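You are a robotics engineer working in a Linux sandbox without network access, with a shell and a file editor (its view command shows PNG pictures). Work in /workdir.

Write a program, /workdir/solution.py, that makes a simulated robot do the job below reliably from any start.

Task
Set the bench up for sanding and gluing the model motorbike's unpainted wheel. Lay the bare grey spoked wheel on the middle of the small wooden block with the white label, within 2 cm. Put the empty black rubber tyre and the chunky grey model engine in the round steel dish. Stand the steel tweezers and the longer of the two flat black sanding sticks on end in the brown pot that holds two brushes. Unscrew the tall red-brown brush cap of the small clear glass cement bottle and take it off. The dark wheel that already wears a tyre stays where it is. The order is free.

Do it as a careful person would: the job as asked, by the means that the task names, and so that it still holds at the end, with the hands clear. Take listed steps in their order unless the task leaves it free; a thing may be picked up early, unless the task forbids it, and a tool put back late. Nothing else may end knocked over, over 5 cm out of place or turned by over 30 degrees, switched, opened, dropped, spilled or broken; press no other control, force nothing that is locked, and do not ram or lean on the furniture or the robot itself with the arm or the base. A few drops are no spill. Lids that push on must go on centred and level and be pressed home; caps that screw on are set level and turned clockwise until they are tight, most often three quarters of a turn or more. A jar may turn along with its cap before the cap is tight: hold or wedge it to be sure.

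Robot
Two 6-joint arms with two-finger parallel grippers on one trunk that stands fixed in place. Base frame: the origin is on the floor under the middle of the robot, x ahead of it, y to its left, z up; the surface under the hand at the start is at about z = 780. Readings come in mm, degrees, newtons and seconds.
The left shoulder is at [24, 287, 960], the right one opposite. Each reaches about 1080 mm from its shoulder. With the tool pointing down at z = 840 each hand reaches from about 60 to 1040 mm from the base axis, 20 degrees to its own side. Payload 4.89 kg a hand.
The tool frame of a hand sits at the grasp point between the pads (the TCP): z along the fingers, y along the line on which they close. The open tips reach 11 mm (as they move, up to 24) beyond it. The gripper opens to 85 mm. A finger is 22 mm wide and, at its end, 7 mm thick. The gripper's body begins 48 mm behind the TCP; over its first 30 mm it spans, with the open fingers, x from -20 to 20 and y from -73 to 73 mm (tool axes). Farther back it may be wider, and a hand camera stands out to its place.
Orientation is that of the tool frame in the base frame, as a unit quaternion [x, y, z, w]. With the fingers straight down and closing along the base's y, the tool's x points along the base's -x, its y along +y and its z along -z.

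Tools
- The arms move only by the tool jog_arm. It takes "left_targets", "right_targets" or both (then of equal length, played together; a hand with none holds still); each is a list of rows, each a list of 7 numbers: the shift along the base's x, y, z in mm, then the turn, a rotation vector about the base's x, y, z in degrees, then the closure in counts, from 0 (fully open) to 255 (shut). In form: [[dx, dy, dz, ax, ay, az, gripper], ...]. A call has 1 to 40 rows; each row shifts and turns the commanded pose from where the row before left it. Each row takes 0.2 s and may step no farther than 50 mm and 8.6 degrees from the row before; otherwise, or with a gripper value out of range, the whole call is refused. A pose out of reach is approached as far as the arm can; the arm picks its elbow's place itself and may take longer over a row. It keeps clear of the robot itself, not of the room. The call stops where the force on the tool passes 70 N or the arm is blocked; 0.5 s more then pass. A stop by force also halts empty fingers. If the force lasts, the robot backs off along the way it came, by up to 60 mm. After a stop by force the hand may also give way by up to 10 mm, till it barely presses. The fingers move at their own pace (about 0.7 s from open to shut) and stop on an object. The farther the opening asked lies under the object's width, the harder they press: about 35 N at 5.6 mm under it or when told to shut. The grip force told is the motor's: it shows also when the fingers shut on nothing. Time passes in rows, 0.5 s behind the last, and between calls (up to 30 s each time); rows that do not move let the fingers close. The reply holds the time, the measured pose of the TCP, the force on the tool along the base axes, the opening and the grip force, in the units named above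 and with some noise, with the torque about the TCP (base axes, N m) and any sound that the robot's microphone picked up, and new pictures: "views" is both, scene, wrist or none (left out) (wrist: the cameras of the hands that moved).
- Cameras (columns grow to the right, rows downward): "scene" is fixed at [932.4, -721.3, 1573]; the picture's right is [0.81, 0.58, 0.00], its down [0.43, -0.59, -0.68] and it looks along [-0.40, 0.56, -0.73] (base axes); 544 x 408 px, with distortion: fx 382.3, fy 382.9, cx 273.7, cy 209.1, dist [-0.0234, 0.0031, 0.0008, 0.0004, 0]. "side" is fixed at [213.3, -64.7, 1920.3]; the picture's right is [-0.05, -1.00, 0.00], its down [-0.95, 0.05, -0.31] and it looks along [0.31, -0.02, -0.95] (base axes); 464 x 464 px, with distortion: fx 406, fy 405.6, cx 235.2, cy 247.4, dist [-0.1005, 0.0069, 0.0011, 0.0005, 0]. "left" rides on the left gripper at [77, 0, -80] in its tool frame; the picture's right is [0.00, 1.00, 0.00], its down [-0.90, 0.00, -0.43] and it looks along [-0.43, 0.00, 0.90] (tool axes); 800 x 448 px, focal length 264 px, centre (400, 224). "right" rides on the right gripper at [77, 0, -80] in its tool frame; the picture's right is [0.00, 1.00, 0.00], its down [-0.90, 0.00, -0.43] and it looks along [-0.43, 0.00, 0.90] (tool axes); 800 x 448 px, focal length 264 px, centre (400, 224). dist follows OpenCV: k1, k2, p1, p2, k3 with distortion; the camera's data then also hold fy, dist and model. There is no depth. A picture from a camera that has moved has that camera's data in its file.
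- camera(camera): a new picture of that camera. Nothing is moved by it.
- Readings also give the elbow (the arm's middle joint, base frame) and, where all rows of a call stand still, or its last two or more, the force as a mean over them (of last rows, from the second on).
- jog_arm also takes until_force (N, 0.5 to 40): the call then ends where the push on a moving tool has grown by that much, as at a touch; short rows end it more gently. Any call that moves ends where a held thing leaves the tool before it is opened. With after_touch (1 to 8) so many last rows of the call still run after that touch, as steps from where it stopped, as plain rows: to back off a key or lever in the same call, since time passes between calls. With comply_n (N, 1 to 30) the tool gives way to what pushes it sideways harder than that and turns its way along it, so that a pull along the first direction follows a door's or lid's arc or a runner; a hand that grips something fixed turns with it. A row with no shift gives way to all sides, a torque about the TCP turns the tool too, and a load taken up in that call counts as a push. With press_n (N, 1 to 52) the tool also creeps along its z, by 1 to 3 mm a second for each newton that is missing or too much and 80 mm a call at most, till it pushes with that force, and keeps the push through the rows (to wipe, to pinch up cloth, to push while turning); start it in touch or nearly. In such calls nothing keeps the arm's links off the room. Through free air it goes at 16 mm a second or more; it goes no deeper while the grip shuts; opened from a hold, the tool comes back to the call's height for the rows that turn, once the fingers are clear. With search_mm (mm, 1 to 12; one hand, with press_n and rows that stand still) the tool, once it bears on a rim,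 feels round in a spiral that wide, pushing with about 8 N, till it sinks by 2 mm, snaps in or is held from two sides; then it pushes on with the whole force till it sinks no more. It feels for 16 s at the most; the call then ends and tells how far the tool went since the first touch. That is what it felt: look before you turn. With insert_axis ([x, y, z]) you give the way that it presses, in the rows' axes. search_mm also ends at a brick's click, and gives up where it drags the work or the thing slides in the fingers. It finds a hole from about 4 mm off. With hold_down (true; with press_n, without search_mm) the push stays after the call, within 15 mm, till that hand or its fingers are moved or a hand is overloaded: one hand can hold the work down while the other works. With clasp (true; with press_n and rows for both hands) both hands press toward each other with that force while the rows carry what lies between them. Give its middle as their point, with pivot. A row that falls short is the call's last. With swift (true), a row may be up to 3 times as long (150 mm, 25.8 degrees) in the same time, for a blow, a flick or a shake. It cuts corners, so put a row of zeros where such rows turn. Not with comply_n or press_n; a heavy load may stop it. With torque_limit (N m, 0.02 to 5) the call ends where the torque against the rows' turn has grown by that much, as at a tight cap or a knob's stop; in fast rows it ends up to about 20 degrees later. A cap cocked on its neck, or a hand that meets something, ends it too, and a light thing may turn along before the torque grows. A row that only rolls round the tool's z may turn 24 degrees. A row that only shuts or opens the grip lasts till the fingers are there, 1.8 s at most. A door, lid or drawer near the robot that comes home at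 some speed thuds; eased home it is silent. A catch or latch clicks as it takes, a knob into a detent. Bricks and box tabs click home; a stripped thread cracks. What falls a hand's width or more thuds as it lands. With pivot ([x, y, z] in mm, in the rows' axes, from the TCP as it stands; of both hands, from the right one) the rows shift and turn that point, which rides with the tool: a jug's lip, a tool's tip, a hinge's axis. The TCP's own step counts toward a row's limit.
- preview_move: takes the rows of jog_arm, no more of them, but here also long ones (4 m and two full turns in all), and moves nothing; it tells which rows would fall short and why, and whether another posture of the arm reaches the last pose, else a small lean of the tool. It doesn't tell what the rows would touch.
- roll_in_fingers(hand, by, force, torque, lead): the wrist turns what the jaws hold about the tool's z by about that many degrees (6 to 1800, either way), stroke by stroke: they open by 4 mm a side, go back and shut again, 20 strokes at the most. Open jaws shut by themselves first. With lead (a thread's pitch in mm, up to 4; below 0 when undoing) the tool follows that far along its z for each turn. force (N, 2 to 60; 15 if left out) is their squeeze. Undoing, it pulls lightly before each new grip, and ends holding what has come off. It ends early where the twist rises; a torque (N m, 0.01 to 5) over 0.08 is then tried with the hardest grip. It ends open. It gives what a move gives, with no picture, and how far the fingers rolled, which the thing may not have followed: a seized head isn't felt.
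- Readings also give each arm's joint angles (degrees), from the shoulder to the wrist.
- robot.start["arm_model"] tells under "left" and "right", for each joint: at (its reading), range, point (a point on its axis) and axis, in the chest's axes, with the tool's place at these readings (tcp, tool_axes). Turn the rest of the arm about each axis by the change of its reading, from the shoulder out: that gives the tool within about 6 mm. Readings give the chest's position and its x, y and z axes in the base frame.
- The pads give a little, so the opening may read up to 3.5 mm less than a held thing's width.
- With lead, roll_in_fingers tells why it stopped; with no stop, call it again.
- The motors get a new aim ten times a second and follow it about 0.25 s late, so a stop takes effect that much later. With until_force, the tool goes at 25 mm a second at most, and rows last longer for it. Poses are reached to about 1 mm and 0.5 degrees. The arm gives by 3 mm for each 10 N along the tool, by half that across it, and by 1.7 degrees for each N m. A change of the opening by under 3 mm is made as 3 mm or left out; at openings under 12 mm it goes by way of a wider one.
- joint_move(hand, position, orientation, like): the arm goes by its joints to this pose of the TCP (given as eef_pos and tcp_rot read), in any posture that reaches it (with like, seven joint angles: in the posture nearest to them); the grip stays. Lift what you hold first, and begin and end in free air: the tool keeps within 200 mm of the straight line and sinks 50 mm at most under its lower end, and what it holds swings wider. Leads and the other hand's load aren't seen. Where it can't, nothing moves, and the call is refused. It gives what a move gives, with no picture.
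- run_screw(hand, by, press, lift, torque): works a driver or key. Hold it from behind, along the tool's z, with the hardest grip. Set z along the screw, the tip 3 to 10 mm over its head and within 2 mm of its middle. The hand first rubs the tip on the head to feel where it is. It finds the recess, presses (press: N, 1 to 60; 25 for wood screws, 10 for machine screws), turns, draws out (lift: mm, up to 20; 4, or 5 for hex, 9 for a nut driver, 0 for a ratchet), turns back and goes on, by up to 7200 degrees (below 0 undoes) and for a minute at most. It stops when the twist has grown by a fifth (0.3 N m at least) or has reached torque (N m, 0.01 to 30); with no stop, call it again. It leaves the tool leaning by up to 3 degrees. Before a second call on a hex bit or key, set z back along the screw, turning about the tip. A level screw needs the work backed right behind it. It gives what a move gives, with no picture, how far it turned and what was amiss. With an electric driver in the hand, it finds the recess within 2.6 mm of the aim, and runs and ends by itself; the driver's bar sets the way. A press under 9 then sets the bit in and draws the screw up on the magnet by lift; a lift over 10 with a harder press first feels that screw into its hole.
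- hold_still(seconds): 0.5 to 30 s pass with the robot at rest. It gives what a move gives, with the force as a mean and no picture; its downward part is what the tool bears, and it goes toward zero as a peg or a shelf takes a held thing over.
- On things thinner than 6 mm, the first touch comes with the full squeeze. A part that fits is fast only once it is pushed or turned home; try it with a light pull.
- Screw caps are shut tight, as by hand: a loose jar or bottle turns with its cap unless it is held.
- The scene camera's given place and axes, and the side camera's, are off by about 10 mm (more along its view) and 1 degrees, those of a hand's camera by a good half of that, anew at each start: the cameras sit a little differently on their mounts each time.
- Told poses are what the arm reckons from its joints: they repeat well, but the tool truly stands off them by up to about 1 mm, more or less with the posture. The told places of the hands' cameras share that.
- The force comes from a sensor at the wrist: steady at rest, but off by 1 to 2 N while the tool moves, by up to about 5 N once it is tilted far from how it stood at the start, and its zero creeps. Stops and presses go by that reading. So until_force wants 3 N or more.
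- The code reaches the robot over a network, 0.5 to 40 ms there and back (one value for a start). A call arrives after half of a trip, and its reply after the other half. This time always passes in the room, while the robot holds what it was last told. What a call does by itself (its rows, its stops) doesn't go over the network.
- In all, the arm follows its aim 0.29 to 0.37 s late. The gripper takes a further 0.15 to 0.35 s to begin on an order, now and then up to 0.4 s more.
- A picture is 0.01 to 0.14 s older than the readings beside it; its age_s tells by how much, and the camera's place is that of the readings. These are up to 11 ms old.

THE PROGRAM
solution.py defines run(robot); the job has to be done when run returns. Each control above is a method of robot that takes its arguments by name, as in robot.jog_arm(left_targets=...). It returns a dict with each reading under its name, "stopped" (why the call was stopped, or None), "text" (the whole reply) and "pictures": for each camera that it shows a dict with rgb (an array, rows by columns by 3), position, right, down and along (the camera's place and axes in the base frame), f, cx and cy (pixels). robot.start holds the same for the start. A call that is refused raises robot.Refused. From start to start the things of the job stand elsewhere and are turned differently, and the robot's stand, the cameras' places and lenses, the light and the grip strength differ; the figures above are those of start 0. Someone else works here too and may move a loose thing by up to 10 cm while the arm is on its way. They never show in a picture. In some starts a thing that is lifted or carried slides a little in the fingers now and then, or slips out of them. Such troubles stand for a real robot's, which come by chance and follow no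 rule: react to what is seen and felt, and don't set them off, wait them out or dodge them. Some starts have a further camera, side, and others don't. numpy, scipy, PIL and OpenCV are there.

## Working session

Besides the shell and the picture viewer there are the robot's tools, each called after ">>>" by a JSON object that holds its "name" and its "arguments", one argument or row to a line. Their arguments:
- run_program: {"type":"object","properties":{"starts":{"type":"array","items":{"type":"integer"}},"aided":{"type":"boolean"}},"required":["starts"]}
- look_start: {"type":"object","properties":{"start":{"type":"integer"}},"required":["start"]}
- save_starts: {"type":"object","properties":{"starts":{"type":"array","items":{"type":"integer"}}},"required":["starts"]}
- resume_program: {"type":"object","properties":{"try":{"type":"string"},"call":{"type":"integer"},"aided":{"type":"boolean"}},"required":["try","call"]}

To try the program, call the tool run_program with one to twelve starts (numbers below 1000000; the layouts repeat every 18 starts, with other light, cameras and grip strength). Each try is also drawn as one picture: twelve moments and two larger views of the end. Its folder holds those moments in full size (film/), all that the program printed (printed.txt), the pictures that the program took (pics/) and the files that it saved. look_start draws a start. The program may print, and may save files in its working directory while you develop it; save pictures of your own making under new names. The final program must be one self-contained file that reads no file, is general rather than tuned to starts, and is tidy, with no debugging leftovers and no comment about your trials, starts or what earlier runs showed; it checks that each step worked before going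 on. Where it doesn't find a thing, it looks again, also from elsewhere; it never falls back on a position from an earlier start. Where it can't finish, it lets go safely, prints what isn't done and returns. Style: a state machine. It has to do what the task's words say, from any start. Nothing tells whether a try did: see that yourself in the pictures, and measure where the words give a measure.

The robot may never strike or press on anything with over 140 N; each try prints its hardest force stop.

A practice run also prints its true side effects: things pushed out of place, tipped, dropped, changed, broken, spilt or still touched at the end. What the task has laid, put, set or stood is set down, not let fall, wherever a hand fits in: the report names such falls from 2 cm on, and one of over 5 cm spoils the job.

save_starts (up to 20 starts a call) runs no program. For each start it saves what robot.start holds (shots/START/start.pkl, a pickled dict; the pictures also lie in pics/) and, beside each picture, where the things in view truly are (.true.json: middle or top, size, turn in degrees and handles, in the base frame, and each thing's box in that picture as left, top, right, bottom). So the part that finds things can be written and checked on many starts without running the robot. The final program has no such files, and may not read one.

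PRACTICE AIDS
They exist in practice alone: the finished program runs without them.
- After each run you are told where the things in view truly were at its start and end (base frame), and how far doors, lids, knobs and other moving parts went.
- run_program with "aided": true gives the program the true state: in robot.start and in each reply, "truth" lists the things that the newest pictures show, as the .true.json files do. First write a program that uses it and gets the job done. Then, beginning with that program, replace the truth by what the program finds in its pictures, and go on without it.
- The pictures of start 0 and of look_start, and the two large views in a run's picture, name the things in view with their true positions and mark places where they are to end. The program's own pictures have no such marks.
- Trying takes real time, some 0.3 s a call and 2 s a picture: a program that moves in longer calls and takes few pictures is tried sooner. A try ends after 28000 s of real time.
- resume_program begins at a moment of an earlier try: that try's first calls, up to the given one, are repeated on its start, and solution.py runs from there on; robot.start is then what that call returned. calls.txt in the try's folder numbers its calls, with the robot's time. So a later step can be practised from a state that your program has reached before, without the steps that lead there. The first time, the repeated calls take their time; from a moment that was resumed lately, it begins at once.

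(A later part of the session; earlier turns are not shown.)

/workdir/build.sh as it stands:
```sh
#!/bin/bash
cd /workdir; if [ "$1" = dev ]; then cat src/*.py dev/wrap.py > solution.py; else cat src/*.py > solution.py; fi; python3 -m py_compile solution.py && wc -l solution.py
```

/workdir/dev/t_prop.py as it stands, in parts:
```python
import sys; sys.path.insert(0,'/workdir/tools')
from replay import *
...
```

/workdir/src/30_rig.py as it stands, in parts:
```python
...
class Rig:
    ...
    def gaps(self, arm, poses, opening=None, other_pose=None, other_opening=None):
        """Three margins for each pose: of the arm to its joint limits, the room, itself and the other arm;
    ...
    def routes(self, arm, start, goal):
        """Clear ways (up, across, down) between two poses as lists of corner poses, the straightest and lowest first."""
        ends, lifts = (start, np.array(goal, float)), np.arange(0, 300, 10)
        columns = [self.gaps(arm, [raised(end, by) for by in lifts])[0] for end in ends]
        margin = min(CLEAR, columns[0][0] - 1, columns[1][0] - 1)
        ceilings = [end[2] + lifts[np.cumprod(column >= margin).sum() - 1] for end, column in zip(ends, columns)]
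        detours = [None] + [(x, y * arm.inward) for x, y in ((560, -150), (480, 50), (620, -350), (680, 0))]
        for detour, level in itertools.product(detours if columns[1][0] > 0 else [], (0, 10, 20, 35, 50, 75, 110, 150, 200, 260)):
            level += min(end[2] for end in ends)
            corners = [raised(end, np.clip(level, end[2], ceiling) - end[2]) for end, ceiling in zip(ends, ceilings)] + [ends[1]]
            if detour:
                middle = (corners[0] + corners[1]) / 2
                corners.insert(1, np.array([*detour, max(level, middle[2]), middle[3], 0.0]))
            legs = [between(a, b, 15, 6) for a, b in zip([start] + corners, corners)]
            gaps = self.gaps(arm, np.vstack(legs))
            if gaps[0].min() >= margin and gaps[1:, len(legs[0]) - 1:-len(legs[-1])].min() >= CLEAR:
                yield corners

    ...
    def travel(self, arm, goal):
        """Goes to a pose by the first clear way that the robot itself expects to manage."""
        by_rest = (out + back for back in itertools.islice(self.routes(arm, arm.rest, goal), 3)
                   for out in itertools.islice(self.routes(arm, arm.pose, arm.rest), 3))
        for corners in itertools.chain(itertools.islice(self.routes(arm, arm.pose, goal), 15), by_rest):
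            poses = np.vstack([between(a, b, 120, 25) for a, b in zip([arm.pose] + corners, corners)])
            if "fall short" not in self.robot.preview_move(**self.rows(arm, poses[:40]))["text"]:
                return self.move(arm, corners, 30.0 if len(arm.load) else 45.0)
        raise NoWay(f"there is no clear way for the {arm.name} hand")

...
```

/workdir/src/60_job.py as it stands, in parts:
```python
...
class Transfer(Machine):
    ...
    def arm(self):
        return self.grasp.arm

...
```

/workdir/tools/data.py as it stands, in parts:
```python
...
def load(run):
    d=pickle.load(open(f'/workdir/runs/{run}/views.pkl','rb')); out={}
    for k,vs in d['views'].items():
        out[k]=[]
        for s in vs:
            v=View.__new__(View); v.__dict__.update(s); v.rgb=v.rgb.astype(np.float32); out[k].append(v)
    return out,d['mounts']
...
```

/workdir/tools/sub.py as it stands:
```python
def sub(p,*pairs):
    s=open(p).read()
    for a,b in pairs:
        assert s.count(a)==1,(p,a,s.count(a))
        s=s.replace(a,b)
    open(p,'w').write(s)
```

```bash
cd /workdir && sed -n 78,94p runs/036_start116/log.txt | cut -c1-260;  sed -n 160,182p runs/036_start116/log.txt | cut -c1-260; sed -n 1,100p src/30_rig.py
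```

```text
      look tweezers at [537.7  -5.6]: [530. 129.]0.43cF [530. 124.]0.45F [530. 121.]0.45F [530. 122.]0.43F
      located tweezers [530.1 129.1 795.3] 90 s 0.43 err [0.1 5.1] turn 1
[441 t571 r991] start:tweezers
      located brush pot [ 361.5 -295.7  780.5] -78 s 0.50 err [-0.5  1.3] turn 5
      located tweezers [530.1 129.1 795.3] 90 s 0.43 err [0.1 5.1] turn 1
      grasp left [530.2 160.6 822.7  89.7 -40. ]
[441 t571 r992] approach:tweezers
[447 t586 r1009] take:tweezers
      feel 10.8 at [530.2 160.1 821.8  89.6 -39.6]
      squeeze 7.7 35.1
      ~451 steel tweezers [529. 124. 801.] -> [530. 123. 816.] yaw 88.0->88.0
      ~453 steel tweezers [530. 123. 816.] -> [ 343. -113.  844.] yaw 88.0->73.0
      ~453 steel parts dish [439. -46. 801.] -> [ 362. -112.  809.] yaw 69.0->89.0
      ~454 steel tweezers [ 343. -113.  844.] -> [384. -82. 820.] yaw 73.0->77.0
      ~454 steel parts dish [ 362. -112.  809.] -> [ 368. -107.  801.] yaw 89.0->87.0
      SCATTER at [352.6 -83.6 876.   70.8 -25. ]
carry: injected
      located tweezers [791.7  -7.6 783.2] 141 s 0.71 err [-0.5 -1.2] turn -1
      grasp right [769.4  10.2 811.5 141.3 -30. ]
[601 t804 r1365] approach:tweezers
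[609 t822 r1387] take:tweezers
      feel 10.8 at [771.6  10.9 810.3 141.1 -29.6]
      squeeze 7.9 35.1
      ~613 steel tweezers [792.  -7. 791.] -> [792.  -7. 806.] yaw 141.0->141.0
[613 t828 r1405] carry:tweezers
      located brush pot [ 361.5 -295.7  780.5] -78 s 0.50 err [-0.5  1.3] turn 5
      seat [ 346.4 -288.2  873.6 -117.5   51.4] off [-21.5  -4.8   9. ] m -4.3
      ~615 steel tweezers [792.  -7. 806.] -> [ 342. -333.  937.] yaw 141.0->-118.0
      ~615 steel parts dish [ 368. -107.  801.] -> [ 374. -110.  801.] yaw 87.0->93.0
      ~618 steel tweezers [ 342. -333.  937.] -> [ 339. -302.  931.] yaw -118.0->-120.0
[618 t838 r1423] set_down:tweezers
      ~619 steel tweezers [ 339. -302.  931.] -> [ 339. -302.  847.] yaw -120.0->-119.0
      ~619 green paint brush [ 375. -312.  848.] -> [ 372. -312.  847.] yaw 8.0->11.0
      feel 14.7 at [ 346.5 -288.   879.3 -117.4   51.3]
      ~620 steel tweezers [ 339. -302.  847.] -> [ 335. -303.  841.] yaw -119.0->-128.0
      ~620 white paint brush [ 353. -314.  847.] -> [ 349. -313.  849.] yaw 4.0->3.0
      ~620 green paint brush [ 372. -312.  847.] -> [ 368. -311.  849.] yaw 11.0->10.0
      ~621 green paint brush [ 368. -311.  849.] -> [ 366. -313.  847.] yaw 10.0->6.0
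[621 t846 r1433] check_place:tweezers
      look brush pot at [ 361.5 -295.7]: [ 492. -296.]0.29 [ 362. -166.]0.29 [ 232. -296.]0.29 [ 362. -426.]0.29 [ 999. -331.]0.16 [ 356. -296.]0.52c


# ---------------------------------------------------------------------------- moving

# Room that the arms keep out of, as boxes (low corner, high corner).
FIXTURES = np.array([
    [[900, -2000, 1190], [2000, 2000, 2000]],       # the shelf
    [[1120, -2000, 0], [2000, 2000, 2000]],         # the wall
    [[-200, -50, 0], [50, 50, 2000]],               # the robot's mast
    [[-200, -600, 0], [175, 600, 800]],             # the robot's mounting plate
], float)
LAMP_CORNER = np.array([690.0, 420.0, 1175.0])      # until it is seen, the lamp may hang anywhere beyond this
LAMP_RADIUS = 85.0
CLEAR = 6.0             # the margin that is kept on the way
BENCH_GRID = Grid(120.0, -700.0, 201, 281, 5.0)


class Setback(Exception):
    """A step did not work; the state machine decides what follows."""


class NoWay(Setback):
    """A pose can't be reached; nothing has moved."""


class Moved(Setback):
    """A thing is not where it was seen a moment ago."""


class Lost(Moved):
    """A thing is nowhere near where it was expected."""

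    def __init__(self, shape):
        super().__init__(f"the {shape.name} is not to be seen")
        self.shape = shape


class Relief:
    """How high things stand on the bench, for keeping hands and loads clear of them."""

    def __init__(self, height):
        self.height, self.cache = height, {}

    def gap(self, centres, radii):
        """Height of each ball above the lowest place where it could rest."""
        gaps = np.empty(centres.shape[:-1])
        sizes = np.ceil(radii / 5) * 5
        for size in np.unique(sizes):
            if size not in self.cache:
                span = np.arange(-size, size + 1, BENCH_GRID.cell)
                depth = size ** 2 - span[:, None] ** 2 - span ** 2
                self.cache[size] = ndimage.grey_dilation(self.height, footprint=depth >= 0, structure=np.sqrt(np.abs(depth)))
            part = centres[..., sizes == size, :]
            gaps[..., sizes == size] = part[..., 2] - BENCH_GRID.sample(self.cache[size], part) + size - radii[sizes == size]
        return gaps


class Rig:
    """The robot: checked routes, moves, readings and pictures."""

    def __init__(self, robot):
        self.robot, self.reply = robot, robot.start
        self.left, self.right = Arm("left", robot.start), Arm("right", robot.start)
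        self.mounts = {}
        self.lamp = LAMP_CORNER
        self.relief = Relief(np.full((BENCH_GRID.rows, BENCH_GRID.cols), BENCH + 135))

    def other(self, arm):
        return self.left if arm is self.right else self.right

    def reading(self, arm, name):
        return np.array(self.reply[f"{arm.name}_{name}"], float)

    def gaps(self, arm, poses, opening=None, other_pose=None, other_opening=None):
        """Three margins for each pose: of the arm to its joint limits, the room, itself and the other arm;
        of the hand to the things on the bench; and of the fingers and their load to these."""
        slack, centres, radii = arm.posture(poses, opening)
        outside = np.maximum(FIXTURES[:, 0] - centres[:, :, None], centres[:, :, None] - FIXTURES[:, 1])
        room = np.minimum(np.linalg.norm(np.maximum(outside, 0), axis=-1).min(-1),
                          np.linalg.norm(np.maximum(self.lamp - centres, 0), axis=-1) - LAMP_RADIUS) - radii
        own = np.linalg.norm(centres[:, :-16, None] - centres[:, None, -13:], axis=-1) - radii[:-16, None] - radii[-13:]
        own[:, :13] -= 16       # the robot keeps its gripper this much farther from its forearm
        folded = np.linalg.norm(centres[:, -16, None] - centres[:, -5:], axis=-1) - radii[-16] - radii[-5:] - 50
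        other = self.other(arm)
        _, balls, sizes = other.posture(other.pose if other_pose is None else other_pose, other_opening)
        apart = np.linalg.norm(centres[:, :, None] - balls[0], axis=-1) - radii[:, None] - sizes
        apart[:, :4, :4] = np.inf
        apart[:, :, -5:] -= 35  # and its arm this much farther from the other upper arm
        floor = self.relief.gap(centres[:, :-5], radii[:-5])
        tips = np.r_[:4, len(hand_balls(0)) + np.arange(len(arm.load))]
        return np.array([np.min([slack, room.min(1) + 5, own.min((1, 2)), folded.min(1), apart.min((1, 2)), floor[:, -11:].min(1) - 8], 0),
                         np.delete(floor, tips, 1).min(1), floor[:, tips].min(1)])

    def routes(self, arm, start, goal):
        """Clear ways (up, across, down) between two poses as lists of corner poses, the straightest and lowest first."""
        ends, lifts = (start, np.array(goal, float)), np.arange(0, 300, 10)
        columns = [self.gaps(arm, [raised(end, by) for by in lifts])[0] for end in ends]
        margin = min(CLEAR, columns[0][0] - 1, columns[1][0] - 1)
        ceilings = [end[2] + lifts[np.cumprod(column >= margin).sum() - 1] for end, column in zip(ends, columns)]
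        detours = [None] + [(x, y * arm.inward) for x, y in ((560, -150), (480, 50), (620, -350), (680, 0))]
```

```bash
cd /workdir && sed -n 1,14p runs/036_start116/log.txt | cut -c1-200; grep -n "^== 45[1-4] " -A14 runs/036_start116/replies.txt | cut -c1-220 | head -70; grep -n "^45[0-5]" runs/036_start116/calls.txt | cut -c1-900
```

```text
[0 t0 r0] survey:
      lamp [ 839.   415.4 1165.9] true [840.0, 418.0, 1173.0] mounts {'left': array([-0.1, -0. ,  0.1, -5.7, -4.1,  0.9]), 'right': array([-0.3, -0. , -1.2,  1.1,  2. ,  0.4])}
      wheel: [640. -72.]0.54 [929. -40.]0.27 [743.  51.]0.27 [938. -88.]0.26 [754.  53.]0.22 [762. 216.]0.22 [942. 253.]0.22 [1064.  -41.]0.20 err [-0.4  1. ] turn 0
      tyre: [886. 122.]0.82 [942. 245.]0.50 [933. -44.]0.26 [1060.  -52.]0.25 [1000. -259.]0.23 [981. 369.]0.21 [999. -58.]0.20 [489. 164.]0.18 err [-1.  0.] turn 0
      engine: [755.  60.]0.58 [1002. -256.]0.49 [876. 112.]0.30 [1054.    8.]0.27 [934. -84.]0.25 [974. 236.]0.21 [920. -40.]0.18 [492. 172.]0.17 err [-0.5  1. ] turn 0
      tweezers: [797. -91.]0.56 [731. 543.]0.43 [ 825. -458.]0.37 [ 834. -377.]0.35 [517. 133.]0.35 [767. 522.]0.35 [1033.  -88.]0.35 [ 888. -313.]0.32 err [-2.  -3.6] turn -2
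      sanding stick: [ 900. -299.]0.45 [ 902. -319.]0.29 [693. 218.]0.28 [694. 238.]0.25 [1020.  144.]0.24 [ 749. -300.]0.24 [918. 181.]0.23 [797. 276.]0.22 err [-2.1  0.9] turn -1
      cement bottle: [ 928. -187.]0.52 [ 902. -478.]0.38 [ 948. -256.]0.25 [ 975. -254.]0.25 [1076. -268.]0.12 [651. 504.]0.11 [651. 522.]0.11 [ 337. -304.]0.11 err [-1.   0.6] turn 0
      wooden block: [548. 179.]0.83 [450. 210.]0.33 [1017.  -40.]0.24 [1018. -205.]0.21 [ 982. -392.]0.20 [983.  45.]0.20 [1004.  -94.]0.20 [999. -62.]0.19 err [ 1.6 -0.4] turn -0
      steel dish: [439. -46.]0.60 [1008. -145.]0.18 [1003.  -68.]0.17 [952. 335.]0.15 [ 947. -357.]0.14 [ 226. -128.]0.12 [995. -43.]0.11 [889. 230.]0.11 err [-0.2  0.4] turn 0
      brush pot: [ 360. -298.]0.49 [ 999. -331.]0.16 [942. -94.]0.12 [924. 357.]0.12 [ 964. -193.]0.12 [932. 339.]0.11 [951. -28.]0.11 [ 241. -151.]0.10 err [-2.4 -1.1] turn 3
[85 t84 r170] start:tweezers
      look brush pot at [ 359.6 -298.1]: [ 999. -331.]0.16 [ 362. -296.]0.50c [ 365. -295.]0.43c
      located brush pot [ 361.5 -295.7  780.5] -78 s 0.50 err [-0.5  1.3] turn 5
4449:== 451 jog_arm take:tweezers
4450-t: 593.2
4451-left_eef_pos: [530.4, 160.8, 838.3]
4452-left_tcp_rot: [-0.662, 0.666, -0.241, -0.244]
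4453-left_wrist_force: [-0.9, 0.1, 0.4]
4454-left_mean force: [-0.98, 0.29, 0.76]
4455-left_torque: [-0.04, -0.13, 0.03]
4456-left_opening: 7.7
4457-left_grip_force: 34.3
4458-left_joint angles: [-3.8, 20.6, 0.0, 126.1, 143.1, 50.1, 84.5]
4459-left_elbow: [210.1, 422.8, 1358.0]
4460-right_eef_pos: [332.2, -689.2, 1059.3]
4461-right_tcp_rot: [0.174, 0.985, 0.001, 0.002]
4462-right_wrist_force: [-0.6, -0.5, 0.4]
4463-right_mean force: [-0.42, -0.35, 0.33]
--
4472:== 452 preview_move take:tweezers
4473-every row is in reach
4474:== 453 jog_arm take:tweezers
4475-t: 597.3
4476-left_eef_pos: [353.1, -83.1, 875.4]
4477-left_tcp_rot: [-0.567, 0.794, -0.127, -0.181]
4478-left_wrist_force: [0.8, 1.1, 0.8]
4479-left_mean force: [0.54, 0.96, 0.37]
4480-left_torque: [-0.14, -0.04, 0.05]
4481-left_opening: 7.7
4482-left_grip_force: 34.5
4483-left_joint angles: [36.1, 18.3, 0.0, 118.0, 144.1, 65.7, 108.9]
4484-left_elbow: [163.2, 336.0, 1364.0]
4485-right_eef_pos: [332.1, -689.3, 1059.3]
4486-right_tcp_rot: [0.174, 0.985, 0.001, 0.002]
4487-right_wrist_force: [-0.9, -0.6, 0.8]
4488-right_mean force: [-0.77, -0.42, 0.64]
--
4497:== 454 jog_arm take:tweezers
4498-t: 598.5
4499-left_eef_pos: [353.1, -83.0, 875.4]
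4500-left_tcp_rot: [-0.567, 0.794, -0.127, -0.181]
4501-left_wrist_force: [0.1, 0.8, 0.2]
4502-left_mean force: [0.32, 1.1, 0.29]
4503-left_torque: [-0.17, -0.02, 0.0]
4504-left_opening: 27.6
4505-left_grip_force: 0.0
4506-left_joint angles: [36.1, 18.3, 0.0, 118.0, 144.1, 65.7, 108.9]
4507-left_elbow: [163.2, 336.0, 1364.0]
4508-right_eef_pos: [332.2, -689.2, 1059.3]
4509-right_tcp_rot: [0.174, 0.985, 0.001, 0.002]
4510-right_wrist_force: [-0.9, -0.5, 0.8]
4511-right_mean force: [-0.84, -0.49, 0.65]
450:450 591.8 s jog_arm
451:451 593.2 s jog_arm
452:452 593.5 s preview_move
453:453 597.3 s jog_arm
454:454 598.5 s jog_arm
455:455 599.3 s jog_arm
```

```bash
cd /workdir && cat > /tmp/e.py <<'EOF'
import sys; sys.path.insert(0,'/workdir/tools')
from sub import sub
sub('src/30_rig.py',
('''the straightest and lowest first."""
''','''the straightest and lowest first.

        Where there is room, a long load is kept higher, since it may sag in the fingers."""
'''),
("""        for detour, level in itertools.product(detours if columns[1][0] > 0 else [], (0, 10, 20, 35, 50, 75, 110, 150, 200, 260)):
""","""        reach = np.linalg.norm(arm.load[:, :3], axis=1).max(initial=0)
        sags, levels = (reach / 5, 0) if reach > 70 else (0,), (0, 10, 20, 35, 50, 75, 110, 150, 200, 260)
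        for detour, sag, level in itertools.product(detours if columns[1][0] > 0 else [], sags, levels):
"""),
("""            gaps = self.gaps(arm, np.vstack(legs))
            if gaps[0]""","""            gaps = self.gaps(arm, np.vstack(legs)) - [[0], [0], [sag]]
            if gaps[0]"""))
EOF
python3 /tmp/e.py; ./build.sh; sed -n 92,135p src/30_rig.py; cat dev/t_plan2.py
```

```text
1895 solution.py
                         np.delete(floor, tips, 1).min(1), floor[:, tips].min(1)])

    def routes(self, arm, start, goal):
        """Clear ways (up, across, down) between two poses as lists of corner poses, the straightest and lowest first.

        Where there is room, a long load is kept higher, since it may sag in the fingers."""
        ends, lifts = (start, np.array(goal, float)), np.arange(0, 300, 10)
        columns = [self.gaps(arm, [raised(end, by) for by in lifts])[0] for end in ends]
        margin = min(CLEAR, columns[0][0] - 1, columns[1][0] - 1)
        ceilings = [end[2] + lifts[np.cumprod(column >= margin).sum() - 1] for end, column in zip(ends, columns)]
        detours = [None] + [(x, y * arm.inward) for x, y in ((560, -150), (480, 50), (620, -350), (680, 0))]
        reach = np.linalg.norm(arm.load[:, :3], axis=1).max(initial=0)
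        sags, levels = (reach / 5, 0) if reach > 70 else (0,), (0, 10, 20, 35, 50, 75, 110, 150, 200, 260)
        for detour, sag, level in itertools.product(detours if columns[1][0] > 0 else [], sags, levels):
            level += min(end[2] for end in ends)
            corners = [raised(end, np.clip(level, end[2], ceiling) - end[2]) for end, ceiling in zip(ends, ceilings)] + [ends[1]]
            if detour:
                middle = (corners[0] + corners[1]) / 2
                corners.insert(1, np.array([*detour, max(level, middle[2]), middle[3], 0.0]))
            legs = [between(a, b, 15, 6) for a, b in zip([start] + corners, corners)]
            gaps = self.gaps(arm, np.vstack(legs)) - [[0], [0], [sag]]
            if gaps[0].min() >= margin and gaps[1:, len(legs[0]) - 1:-len(legs[-1])].min() >= CLEAR:
                yield corners

    def above(self, arm, pose, least=0.0):
        """The lowest pose over the given one at which the hand and its load are clear of the bench."""
        poses = np.array([raised(pose, by) for by in np.arange(least, 200, 5)])
        return poses[np.argmax(self.gaps(arm, poses)[1:].min(0) >= CLEAR)]

    @staticmethod
    def rows(arm, poses):
        """The rows that take a hand through poses, as an argument of jog_arm."""
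        closure = int(round(255 * (1 - arm.opening / FULL_OPEN)))
        places, axes = np.vstack([arm.pose, poses])[:, :3], np.concatenate([[arm.axes], tool_axes(poses)])
        turns = Rotation.from_matrix(axes[1:] @ axes[:-1].transpose(0, 2, 1)).as_rotvec(degrees=True)
        return {arm.name + "_targets": [[*row, closure] for row in np.hstack([np.diff(places, axis=0), turns]).round(4).tolist()]}

    def follow(self, arm, poses, opening=None, **options):
        """Plays one row for each pose. Returns why the move stopped, or None."""
        arm.opening = arm.opening if opening is None else float(np.clip(opening, 0, FULL_OPEN))
        for first in range(0, len(poses), 40):
            part = np.array(poses[first:first + 40], float)
            self.reply = self.robot.jog_arm(**self.rows(arm, part), **options)
            arm.pose, arm.axes = part[-1], tool_axes(part[-1])
import sys,os; os.environ['OMP_NUM_THREADS']=os.environ['OPENBLAS_NUM_THREADS']='1'; sys.path.insert(0,'tools')
from data import *
import multiprocessing as mp
class Fake:
    def __init__(s,k): s.start=start(k)
jit=float(sys.argv[2])
def route(rig,arm,goal):
    r=next(rig.routes(arm,arm.pose,goal),None)
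    if r is None: raise Setback(f'noroute {arm.name} {arm.pose.round()} {np.round(goal)}')
    arm.pose=np.array(goal,float); return r
def one(k):
    rng=np.random.default_rng(int(sys.argv[1])*100+k)
    T=truth(k); 
    if 'dish' in T: T['steel parts dish']=dict(centre=T['dish']['top'],yaw=0)
    rig=Rig(Fake(k)); B=Bench(rig); B.heights[:]=MAT; rig.left.pose=rig.left.rest; rig.right.pose=rig.right.rest
    bot=np.array(T['glass cement bottle']['centre'][:2]); rig.lamp=np.array([*(bot+[-89,601]),1168])
    for xy,r,z in ((bot+[-254,-197],35,830),(bot+[-199,-81],45,820)): B.heights[np.linalg.norm(BENCH_GRID.points()-xy,axis=-1)<r]=z
    for sh in SHAPES:
        if NAMES[sh.name] not in T: print('missing',k,sh.name); continue
        c,yaw=true_at(T,sh); B.spots[sh]=Spot(np.array([*c,780 if sh in (BLOCK,DISH,POT) else 783.])+jit*heading(rng.uniform(0,360)),yaw+(rng.uniform(-180,180) if jit else 0))
    out=[]; t0=time.time(); B.shape_relief()
    def look(sh):
        v=next(B.viewpoints(B.spots[sh].point(0,0,sh.height*.8)),None)
        if v is None: raise Setback('noview '+sh.name)
        route(rig,rig.other(v[0]),rig.other(v[0]).rest)
        for p in v[1]: route(rig,v[0],p)
    for c in (Wheel(),Engine(),Tyre(),Tweezers(),Stick()):
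        try:
            look(c.goal); look(c.shape)
            taken=[s for o,s in B.placed.items() if o.goal is c.goal]
            B.shape_relief(c.shape); g=choose_grasp(rig,c,B.spots[c.shape],B.spots[c.goal],taken,[])
            if g is None: raise Setback('nograsp')
            gp=rig.gaps(g.arm,g.pose,c.gape,rig.other(g.arm).rest)[:,0]; B.shape_relief()
            route(rig,rig.other(g.arm),rig.other(g.arm).rest); g.arm.opening=c.gape; route(rig,g.arm,rig.above(g.arm,g.pose,20))
            B.remove(c.shape); g.arm.load=c.balls(g); g.arm.opening=c.width
            s=choose_seat(rig,c,g,B.spots[c.goal],taken)
            if s is None: raise Setback('noseat')
            sp=rig.gaps(g.arm,s.pose)[:,0]
            g.arm.pose=raised(g.pose,15); r=route(rig,g.arm,rig.above(g.arm,s.pose,20)); g.arm.pose=drawn_back(s.pose,45); g.arm.load=NO_LOAD
            crowd=c.goal is POT and any(abs(wrap(bearing(s.offset)-t))<60 for t in taken)
            B.placed[c]=bearing(s.offset); B.shape_relief(); look(c.goal)
            out.append(f"{g.arm.name[0]} t{g.pose[4]:.0f} {min(gp[0],sp[0]):.0f}/{min(gp[1],sp[1]):.0f}{'D' if len(r)>3 else ''}{' CROWD' if crowd else ''}"+(f" o{np.linalg.norm(s.offset[:2]):.0f}" if c.goal is POT else ''))
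        except (Setback,KeyError) as e: out.append('FAIL '+str(e)[:90]); rig.left.load=rig.right.load=NO_LOAD; rig.left.pose=rig.left.rest; rig.right.pose=rig.right.rest
    try:
        look(BOTTLE)
        B.shape_relief(BOTTLE); hs=choose_hands(rig,B.spots[BOTTLE],[]); B.shape_relief()
        if hs is None: raise Setback(f'nohands {B.spots[BOTTLE].at.round()}')
        h,y,t,mid=hs; route(rig,t,t.rest); h.opening=62; route(rig,h,drawn_back(holding_pose(B.spots[BOTTLE],y),55))
        h.pose=holding_pose(B.spots[BOTTLE],y); h.opening=41; t.opening=41; tg=rig.gaps(t,[turning_pose(B.spots[BOTTLE],mid+d) for d in (-30,0,30)])[0].min()
        out.append(f"hold {h.name[0]} {y:.0f}/{mid:.0f} {tg:.0f} {rig.gaps(h,h.pose,41,t.rest)[0,0]:.0f}"); route(rig,t,rig.above(t,turning_pose(B.spots[BOTTLE],mid-30),45))
        t.pose=turning_pose(B.spots[BOTTLE],mid+30,55); h.pose=drawn_back(h.pose,55); route(rig,h,h.rest)
        p=choose_cap_rest(rig,t,B.spots[BOTTLE],[]); r=route(rig,t,raised(p,18)); out.append(f"{(p[:2]-B.spots[BOTTLE].at[:2]).round()}{'D' if len(r)>3 else ''}"); look(BOTTLE)
    except Setback as e: out.append('FAIL '+str(e)[:90])
    return f"{k} {' | '.join(out)} {time.time()-t0:.0f}s"
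with mp.Pool(2) as p:
    for line in p.imap(one,range(18)): print(line,flush=True)
```

```bash
cd /workdir && sed -i 's/itertools.islice(self.routes(arm, arm.pose, goal), 15)/itertools.islice(self.routes(arm, arm.pose, goal), 24)/' src/30_rig.py && sed -i 's/yaw+(rng.uniform(-180,180) if jit else 0))/yaw+(rng.uniform(-180,180) if jit else 0),1,sh)/; s/{'"'"'D'"'"' if len(r)>3 else '"''"'}{'"'"' CROWD/z{r[0][2]:.0f}{'"'"'D'"'"' if len(r)>3 else '"''"'}{'"'"' CROWD/' dev/t_plan2.py && ./build.sh && timeout 550 python3 dev/t_plan2.py 1 0
```

```text
1895 solution.py
0 l t0 22/32z831 | r t0 20/11z866 | l t0 34/2z839 | l t-30 39/30z1026 o22 | r t-30 21/0z1085 o22 | hold l 110/60 -3 17 | [-93. -22.] 14s
1 l t0 23/32z831 | l t0 28/11z866 | l t0 27/2z839 | l t-30 26/30z1026 o22 | r t-30 19/2z895 o22 | hold r -60/-60 1 28 | [-43.  75.] 13s
2 l t0 31/32z831 | r t0 22/11z866 | l t0 17/2z839 | l t-20 16/11z876 o22 | l t-30 18/30z1025 o22 | hold l 110/70 -3 23 | [-85.  -5.] 13s
3 l t0 30/22z841 | l t0 48/11z866 | l t0 47/2z829 | r t-20 12/22z896 o22 | r t-30 21/1z1025 o22 | hold r -70/-70 1 23 | [-53.  65.]D 13s
4 l t-15 16/33z833 | l t0 35/11z851 | l t0 35/2z839 | l t-30 31/17z1026 o22 | l t-30 30/12z1035 o22 | hold r -70/-70 1 19 | [-63.  45.] 16s
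5 l t0 28/32z841 | r t0 48/11z866 | l t0 37/2z839 | l t-30 16/30z886 o22 | l t-40 16/6z945D o22 | hold r -70/-70 1 21 | [-68.  57.] 15s
6 l t0 23/32z831 | l t0 47/11z866 | l t0 48/2z839 | r t-30 21/30z916 o22 | r t-30 20/30z1025 o22 | hold r -70/-70 1 23 | [-53.  65.]D 18s
7 l t0 13/32z831 | l t0 21/11z866 | l t0 33/2z829 | r t-30 17/30z1026 o22 | r t-30 16/18z895 CROWD o22 | hold r -60/-60 1 28 | [-43.  75.] 19s
8 l t0 49/32z831 | r t0 40/11z866 | l t0 27/2z839 | l t-30 21/2z946 o22 | r t-40 5/27z1025 o22 | hold l 115/65 -3 7 | [-93. -12.] 19s
9 l t0 20/32z831 | l t0 34/11z866 | l t0 34/2z829 | l t-30 23/1z1026 o22 | l t-30 24/12z1035 o22 | hold r -70/-70 1 19 | [-63.  45.] 17s
10 r t0 18/32z831 | l t0 50/11z866 | l t0 50/2z829 | l t-30 17/30z1016 o22 | r t-30 21/3z1025 o22 | hold r -70/-70 1 23 | [-53.  65.]D 16s
11 l t0 15/32z831 | r t0 32/11z866 | l t0 23/2z829 | l t-30 28/2z1026 o22 | l t-30 12/20z1015D o22 | hold r -60/-60 1 26 | [-33.  85.] 18s
12 l t0 19/32z856 | l t0 31/11z866 | l t0 32/2z829 | l t-30 22/30z946 o22 | l t-40 19/6z975 o22 | hold r -110/-70 -3 22 | [-75.  21.]D 18s
13 l t0 39/32z856 | l t0 34/11z866 | l t0 33/2z839 | r t-30 24/30z1026 o22 | l t-40 18/8z975 o22 | hold r -105/-55 -3 21 | [-44.  89.]D 20s
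14 l t0 11/32z831 | r t0 30/11z866 | l t0 50/2z829 | l t-40 23/27z1025 o22 | r t-30 17/12z1085 o22 | hold r -60/-60 1 26 | [-33.  85.] 16s
15 l t0 11/32z831 | r t0 50/11z866 | l t0 44/2z839 | l t-30 13/30z1086 o22 | r t-30 13/3z1025 o22 | hold l 100/80 -3 21 | [-65.  85.] 17s
16 l t0 16/28z841 | l t0 26/11z866 | l t0 27/2z854 | l t-30 8/3z1026 o22 | l t-30 24/30z1025 o22 | hold r -60/-60 1 24 | [-33.  85.] 16s
17 l t0 21/32z856 | r t0 25/11z866 | l t0 39/2z829 | l t-30 20/30z916 o22 | r t-30 21/2z1085 o22 | hold l 100/80 -3 23 | [-65.  85.] 16s
```

```bash
cd /workdir && python3 - <<'EOF'
import sys; sys.path.insert(0,'/workdir/tools')
from sub import sub
sub('src/30_rig.py',("np.clip(level, end[2], ceiling)","np.clip(level, end[2] + sag, ceiling)"))
EOF
./build.sh && timeout 550 python3 dev/t_plan2.py 1 0 | cut -d'|' -f4,5
```

```text
1895 solution.py
 l t-30 39/30z901 o22 | r t-30 21/0z1085 o22 
 l t-30 26/30z976 o22 | r t-30 19/2z895 o22 
 l t-20 16/11z876 o22 | l t-30 18/30z1025 o22 
 r t-20 12/22z896 o22 | r t-30 21/1z1025 o22 
 l t-30 31/17z901 o22 | l t-30 30/12z1035 o22 
 l t-30 16/30z886 o22 | l t-40 16/6z945D o22 
 r t-30 21/30z916 o22 | r t-30 20/30z1025 o22 
 r t-30 17/30z976 o22 | r t-30 16/18z895 CROWD o22 
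 l t-30 21/2z946 o22 | r t-40 5/27z1025 o22 
 l t-30 23/1z976 o22 | l t-30 24/12z1035 o22 
 l t-30 17/30z976 o22 | r t-30 21/3z1025 o22 
 l t-30 28/2z976 o22 | l t-30 12/20z975D o22 
 l t-30 22/30z936 o22 | l t-40 19/6z975 o22 
 r t-30 24/30z976 o22 | l t-40 18/8z975 o22 
 l t-40 23/27z875 o22 | r t-30 17/12z1085 o22 
 l t-30 13/30z1086 o22 | r t-30 13/3z1025 o22 
 l t-30 8/3z976 o22 | l t-30 24/30z1025 o22 
 l t-30 20/30z916 o22 | r t-30 21/2z1085 o22 
```

```bash
cd /workdir && sed -i 's/if reach > 70 else/if reach > 700 else/' src/30_rig.py && ./build.sh && timeout 550 python3 dev/t_plan2.py 1 0 | cut -d'|' -f4,5; sed -i 's/if reach > 700 else/if reach > 70 else/' src/30_rig.py; ./build.sh
```

```text
1895 solution.py
 l t-30 39/30z876 o22 | r t-30 21/0z1085 o22 
 l t-30 26/30z976 o22 | r t-30 19/2z895 o22 
 l t-20 16/11z876 o22 | l t-30 18/30z1025 o22 
 r t-20 12/22z896 o22 | r t-30 21/1z1025 o22 
 l t-30 31/17z901 o22 | l t-30 30/12z1025 o22 
 l t-30 16/30z886 o22 | l t-40 16/6z945D o22 
 r t-30 21/30z916 o22 | r t-30 20/30z1025 o22 
 r t-30 17/30z1026 o22 | r t-30 16/18z895 CROWD o22 
 l t-30 21/2z936 o22 | r t-40 5/27z975 o22 
 l t-30 23/1z936 o22 | l t-30 24/12z1025 o22 
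 l t-30 17/30z936 o22 | r t-30 21/3z1025 o22 
 l t-30 28/2z936 o22 | l t-30 12/20z975D o22 
 l t-30 22/30z936 o22 | l t-40 19/6z975 o22 
 r t-30 24/30z936 o22 | l t-40 18/8z975 o22 
 l t-40 23/27z860 o22 | r t-30 17/12z1025 o22 
 l t-30 13/30z1026 o22 | r t-30 13/3z1025 o22 
 l t-30 8/3z936 o22 | l t-30 24/30z1025 o22 
 l t-30 20/30z901 o22 | r t-30 21/2z1025 o22 
1895 solution.py
```

```bash
cd /workdir && python3 - <<'EOF'
import sys; sys.path.insert(0,'/workdir/tools')
from sub import sub
sub('src/30_rig.py',("""        sags, levels = (reach / 5, 0) if reach > 70 else (0,), (0, 10, 20, 35, 50, 75, 110, 150, 200, 260)
""","""        sags = (reach / 5, 0) if reach > 70 else (0,)
        levels = (0, 10, 20, 35, 50, 75, 110, 150, 200, 260)
"""))
EOF
sed -i "s/^ONLY = .*/ONLY = []/; s/^SCATTER = .*/SCATTER = {}/" dev/wrap.py; ./build.sh; cat src/00_head.py; cat src/55_cap.py; python3 -m pyflakes solution.py 2>&1 | head; python3 -c "import solution"; md5sum solution.py; cp solution.py old/final_candidate_1.py
```

```text
1896 solution.py
"""Sets a model maker's bench up for sanding and gluing a wheel.

Lengths are in mm, angles in degrees, places in the robot's base frame.
A hand pose is (x, y, z, yaw, tilt), with the jaws always closing level. At yaw 0 and tilt 0 the
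fingers point down and the camera is on the robot's side; a positive tilt leans the fingertips
away from the camera's side, towards the direction of yaw.
"""
import itertools
from contextlib import suppress
from dataclasses import dataclass, replace
from functools import cached_property

import cv2
import numpy as np
from scipy import fft, ndimage
from scipy.optimize import least_squares
from scipy.spatial.transform import Rotation

BENCH = 780.0           # the wooden top
MAT = BENCH + 3.0       # the cutting mat and the sheet on it


# ---------------------------------------------------------------------------- the bottle and its cap

BOTTLE_WIDTH, CAP_WIDTH = 41.0, 27.5
CAP_WIDTHS = (CAP_WIDTH - 3.5, CAP_WIDTH + 3.5)
CAP_GRIP = np.array([0, 0, tip_reach(CAP_WIDTH) - 4])       # where the cap is held, in the tool frame
STROKE = 60.0           # how far the cap is turned with one grip
PITCH = 2.7             # how far it rises in a full turn


def holding_pose(bottle, yaw):
    """The hand that holds the bottle comes in nearly level, and takes it low down."""
    return pose_with(bottle.point(0, 0, 16.5), [0, 0, tip_reach(BOTTLE_WIDTH) - 7], yaw, -60)


def turning_pose(bottle, yaw, up=0.0):
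    """The hand that turns the cap leans the other way, and swings about the bottle's axis."""
    return pose_with(bottle.point(0, 0, 51 + up), CAP_GRIP, yaw, 35)


def choose_hands(rig, bottle, failed):
    """The best way for two hands to meet at the bottle, as (holder, its yaw, turner, its yaw in mid stroke); or None."""
    best, best_merit = None, -np.inf
    for holder, direction in itertools.product((rig.left, rig.right), range(0, 360, 5)):
        turner = rig.other(holder)
        for yaw in holder.yaws(direction, bottle.at):
            hold = holding_pose(bottle, yaw)
            merit = ease(rig, holder, [hold, drawn_back(hold, 30), drawn_back(hold, 60)], 62, (1, 1.5)).min()
            merit -= 15 * sum(abs(wrap(yaw - other)) < 15 for other in failed)
            for off in range(-80, 81, 10) if merit > best_merit else []:
                for middle in turner.yaws(direction + off, bottle.at):
                    poses = [turning_pose(bottle, middle + swing, up) for swing in (-STROKE / 2, 0, STROKE / 2) for up in (0, 55)]
                    alone = ease(rig, turner, poses, 38, (1, 0)).min()
                    together = rig.gaps(turner, poses, 38, hold, BOTTLE_WIDTH)[0].min()
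                    total = min(merit, alone + 2, 1.5 * together + 12) - abs(off) / 100
                    if together > -4 and total > best_merit:
                        best, best_merit = (holder, yaw, turner, middle), total
    return best


def choose_cap_rest(rig, arm, bottle, refused):
    """A pose that lays the cap on its side on a bare, level patch near the bottle."""
    span = np.hypot(*np.mgrid[-7:8, -7:8]) * BENCH_GRID.cell
    highest = ndimage.maximum_filter(rig.relief.height, footprint=span <= 33)[::2, ::2].ravel()
    places = BENCH_GRID.points()[::2, ::2].reshape(-1, 2)
    away = np.linalg.norm(places - bottle.at[:2], axis=-1)
    costs = np.where(away > 75, away / 20 + 2.5 * np.maximum(highest - MAT - 2, 0), np.inf)
    options = [(pose_with([*places[k], MAT + 13.5] + 15 * heading(yaw), CAP_GRIP, yaw, -55), costs[k])
               for k in np.argsort(costs)[:60] for direction in range(0, 360, 20) for yaw in arm.yaws(direction, places[k])]
    poses, costs = (np.array(column) for column in zip(*options))
    merits = np.minimum(ease(rig, arm, poses, 38, (1, 1)), ease(rig, arm, raised(poses, 60), 38, (0, 0)) + 5)
    merits -= costs + np.abs(poses[:, 3] - arm.pose[3]) / 40
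    for pose in refused:
        merits -= 5 * (np.linalg.norm(poses[:, :2] - pose[:2], axis=1) < 30)
    if not np.isfinite(merits.max()):
        raise Setback("there is no place for the cap")
    best = [poses[k] for k in np.argsort(-merits)[:12] if np.isfinite(merits[k])]
    return next((pose for pose in best if len(next(rig.routes(arm, arm.pose, raised(pose, 18)), [])) == 3), best[0])
python3.13: No module named pyflakes
aa330a5efc239b96634fa256dd8757d3  solution.py
```

>>> {"name": "run_program", "arguments": {
  "starts": [137,138,139]
}}

```text
start 137: the program ran to its end; ended at 691 s after 514 calls; force stops 0; side effects: none; picture: runs/037_start137/film.png
truly, at the start (base frame, mm): grey spoked wheel middle [696.0, -25.0, 791.0], turned 0.0 degrees; wooden display base middle [360.0, 302.0, 789.0], turned 25.0 degrees; black rubber tyre middle [737.0, 222.0, 790.0]; dish top [247.0, 92.0, 794.0], turned 38.0 degrees; grey model engine middle [496.0, 19.0, 793.0], turned -124.0 degrees; steel tweezers middle [661.0, 66.0, 788.0], turned 75.0 degrees; brush pot middle [399.0, -375.0, 822.0], turned -51.0 degrees; broad sanding stick middle [752.0, -200.0, 785.0], turned -154.0 degrees; glass cement bottle middle [779.0, -88.0, 806.0], turned -94.0 degrees; narrow sprue middle [648.0, 307.0, 787.0], turned -90.0 degrees; timer dial middle [525.0, -285.0, 828.0], turned to 0.0 degrees (shut 0.0, open 355.0); green paint brush middle [418.0, -381.0, 848.0], turned 39.0 degrees; white paint brush middle [401.0, -395.0, 848.0], turned 39.0 degrees; short sprue middle [795.0, 264.0, 787.0], turned -90.0 degrees; painted wheel middle [788.0, 346.0, 790.0], turned -70.0 degrees; kitchen timer middle [525.0, -285.0, 797.0], turned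 -90.0 degrees
truly, at the end (base frame, mm): grey spoked wheel middle [361.0, 302.0, 803.0], turned 7.0 degrees; wooden display base middle [360.0, 302.0, 789.0], turned 25.0 degrees; black rubber tyre middle [236.0, 99.0, 814.0]; dish top [247.0, 92.0, 794.0], turned 38.0 degrees; grey model engine middle [257.0, 89.0, 807.0], turned -105.0 degrees; steel tweezers middle [375.0, -390.0, 840.0], turned 64.0 degrees; brush pot middle [399.0, -375.0, 822.0], turned -51.0 degrees; broad sanding stick middle [420.0, -354.0, 855.0], turned 43.0 degrees; glass cement bottle middle [779.0, -88.0, 806.0], turned -94.0 degrees; wooden stirrer middle [507.0, 655.0, 781.0], turned -88.0 degrees; yellow paint brush middle [542.0, 640.0, 782.0], turned -96.0 degrees; tweezer leg middle [380.0, -394.0, 848.0], turned to -0.0 degrees (shut 0.0, open 6.0); blue paint brush middle [581.0, 665.0, 783.0], turned -85.0 degrees; white paint brush middle [401.0, -395.0, 848.0], turned 39.0 degrees; pencil middle [550.0, -525.0, 784.0], turned -2.0 degrees; green paint brush middle [418.0, -381.0, 848.0], turned 39.0 degrees
truly, parts that move: timer dial turns from 0 (shut) to 355 (open) degrees: 0 at the start, 0 to 0 on the way, 0 at the end; tweezer leg turns from 0 (shut) to 6 (open) degrees: -0 at the start, -0 to -0 on the way, -0 at the end; left mouse button turns from 0 (shut) to 2 (open) degrees: -0 at the start, -0 to -0 on the way, -0 at the end; right mouse button turns from 0 (shut) to 2 (open) degrees: -0 at the start, -0 to -0 on the way, -0 at the end; scroll wheel turns from 0 (shut) to 360 (open) degrees: 0 at the start, 0 to 0 on the way, 0 at the end; lamp head turns from -25 (shut) to 45 (open) degrees: 0 at the start, 0 to 0 on the way, 0 at the end; nipper handle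 turns from 0 (shut) to 18 (open) degrees: -0 at the start, -0 to -0 on the way, -0 at the end; turntable switch turns from 0 (shut) to 24 (open) degrees: -0 at the start, -0 to -0 on the way, -0 at the end
take: a finger came down on something beside the tyre
The job is done.

start 138: the program ran to its end; ended at 648 s after 468 calls; force stops 0; side effects: none; picture: runs/037_start138/film.png
truly, at the start (base frame, mm): grey spoked wheel middle [816.0, 148.0, 791.0], turned -63.0 degrees; wooden display base middle [378.0, 269.0, 789.0], turned 158.0 degrees; black rubber tyre middle [837.0, 272.0, 790.0]; dish top [344.0, 87.0, 794.0], turned -146.0 degrees; grey model engine middle [710.0, 152.0, 796.0], turned 103.0 degrees; steel tweezers middle [684.0, 99.0, 788.0], turned -174.0 degrees; brush pot middle [489.0, -20.0, 822.0], turned 127.0 degrees; broad sanding stick middle [852.0, -150.0, 785.0], turned -154.0 degrees; glass cement bottle middle [879.0, -38.0, 806.0], turned -94.0 degrees; timer dial middle [625.0, -235.0, 828.0], turned to 0.0 degrees (shut 0.0, open 355.0); green paint brush middle [470.0, -13.0, 848.0], turned -143.0 degrees; white paint brush middle [488.0, 0.0, 848.0], turned -143.0 degrees; kitchen timer middle [625.0, -235.0, 797.0], turned -90.0 degrees; right mouse button middle [706.0, -135.0, 810.0], turned to -0.0 degrees (shut 0.0, open 2.0); black computer mouse middle [680.0, -119.0, 801.0], turned -87.0 degrees; left mouse button middle [703.0, -100.0, 810.0], turned to -0.0 degrees (shut 0.0, open 2.0)
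truly, at the end (base frame, mm): grey spoked wheel middle [376.0, 269.0, 803.0], turned -67.0 degrees; wooden display base middle [378.0, 269.0, 789.0], turned 158.0 degrees; black rubber tyre middle [357.0, 95.0, 813.0]; dish top [344.0, 87.0, 794.0], turned -146.0 degrees; grey model engine middle [334.0, 78.0, 807.0], turned 129.0 degrees; steel tweezers middle [510.0, -1.0, 840.0], turned -143.0 degrees; brush pot middle [489.0, -21.0, 822.0], turned 125.0 degrees; broad sanding stick middle [468.0, -42.0, 855.0], turned -137.0 degrees; glass cement bottle middle [880.0, -38.0, 806.0], turned -94.0 degrees; wooden stirrer middle [607.0, 705.0, 781.0], turned -88.0 degrees; yellow paint brush middle [642.0, 690.0, 782.0], turned -96.0 degrees; blue paint brush middle [681.0, 715.0, 783.0], turned -85.0 degrees
truly, parts that move: timer dial turns from 0 (shut) to 355 (open) degrees: 0 at the start, 0 to 0 on the way, 0 at the end; right mouse button turns from 0 (shut) to 2 (open) degrees: -0 at the start, -0 to -0 on the way, -0 at the end; left mouse button turns from 0 (shut) to 2 (open) degrees: -0 at the start, -0 to -0 on the way, -0 at the end; lamp head turns from -25 (shut) to 45 (open) degrees: 0 at the start, 0 to 0 on the way, 0 at the end; tweezer leg turns from 0 (shut) to 6 (open) degrees: -0 at the start, -0 to 1.8 on the way, -0 at the end; scroll wheel turns from 0 (shut) to 360 (open) degrees: 0 at the start, 0 to 0 on the way, 0 at the end; nipper handle turns from 0 (shut) to 18 (open) degrees: -0 at the start, -0 to -0 on the way, -0 at the end; turntable switch turns from 0 (shut) to 24 (open) degrees: -0 at the start, -0 to -0 on the way, -0 at the end
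lay_cap: there is no clear way for the right hand
The job is done.

start 139: the program ran to its end; ended at 639 s after 479 calls; force stops 0; side effects: none; picture: runs/037_start139/film.png
truly, at the start (base frame, mm): grey spoked wheel middle [871.0, 200.0, 791.0], turned -82.0 degrees; wooden display base middle [545.0, 427.0, 789.0], turned 20.0 degrees; black rubber tyre middle [887.0, 322.0, 790.0]; dish top [399.0, 127.0, 794.0], turned -51.0 degrees; grey model engine middle [783.0, 216.0, 796.0], turned 26.0 degrees; steel tweezers middle [745.0, 107.0, 788.0], turned 117.0 degrees; brush pot middle [377.0, -154.0, 822.0], turned -167.0 degrees; broad sanding stick middle [902.0, -100.0, 785.0], turned -154.0 degrees; glass cement bottle middle [929.0, 12.0, 806.0], turned -94.0 degrees; timer dial middle [675.0, -185.0, 828.0], turned to 0.0 degrees (shut 0.0, open 355.0); green paint brush middle [363.0, -168.0, 848.0], turned -77.0 degrees; white paint brush middle [358.0, -147.0, 848.0], turned -77.0 degrees; kitchen timer middle [675.0, -185.0, 797.0], turned -90.0 degrees; narrow sprue middle [798.0, 407.0, 787.0], turned -90.0 degrees; lamp head middle [840.0, 618.0, 1173.0], turned to 0.0 degrees (shut -25.0, open 45.0); instruction sheet middle [757.0, 175.0, 783.0], its own corners [[602.0, 268.0, 780.0], [617.0, 61.0, 780.0], [911.0, 82.0, 783.0], [897.0, 289.0, 784.0]], 100% lying open
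truly, at the end (base frame, mm): grey spoked wheel middle [544.0, 427.0, 803.0], turned -67.0 degrees; wooden display base middle [545.0, 427.0, 789.0], turned 20.0 degrees; black rubber tyre middle [394.0, 118.0, 813.0]; dish top [399.0, 127.0, 794.0], turned -51.0 degrees; grey model engine middle [407.0, 142.0, 807.0], turned -30.0 degrees; steel tweezers middle [370.0, -126.0, 840.0], turned -85.0 degrees; brush pot middle [379.0, -155.0, 822.0], turned -170.0 degrees; broad sanding stick middle [380.0, -184.0, 855.0], turned -97.0 degrees; glass cement bottle middle [930.0, 12.0, 806.0], turned -94.0 degrees; wooden stirrer middle [657.0, 755.0, 781.0], turned -88.0 degrees
truly, parts that move: timer dial turns from 0 (shut) to 355 (open) degrees: 0 at the start, 0 to 0 on the way, 0 at the end; lamp head turns from -25 (shut) to 45 (open) degrees: 0 at the start, 0 to 0 on the way, 0 at the end; tweezer leg turns from 0 (shut) to 6 (open) degrees: -0 at the start, -0 to 2 on the way, -0 at the end; left mouse button turns from 0 (shut) to 2 (open) degrees: -0 at the start, -0 to -0 on the way, -0 at the end; scroll wheel turns from 0 (shut) to 360 (open) degrees: 0 at the start, 0 to 0 on the way, 0 at the end; right mouse button turns from 0 (shut) to 2 (open) degrees: -0 at the start, -0 to -0 on the way, -0 at the end; nipper handle turns from 0 (shut) to 18 (open) degrees: -0 at the start, -0 to -0 on the way, -0 at the end; turntable switch turns from 0 (shut) to 24 (open) degrees: -0 at the start, -0 to -0 on the way, -0 at the end
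The job is done.
```

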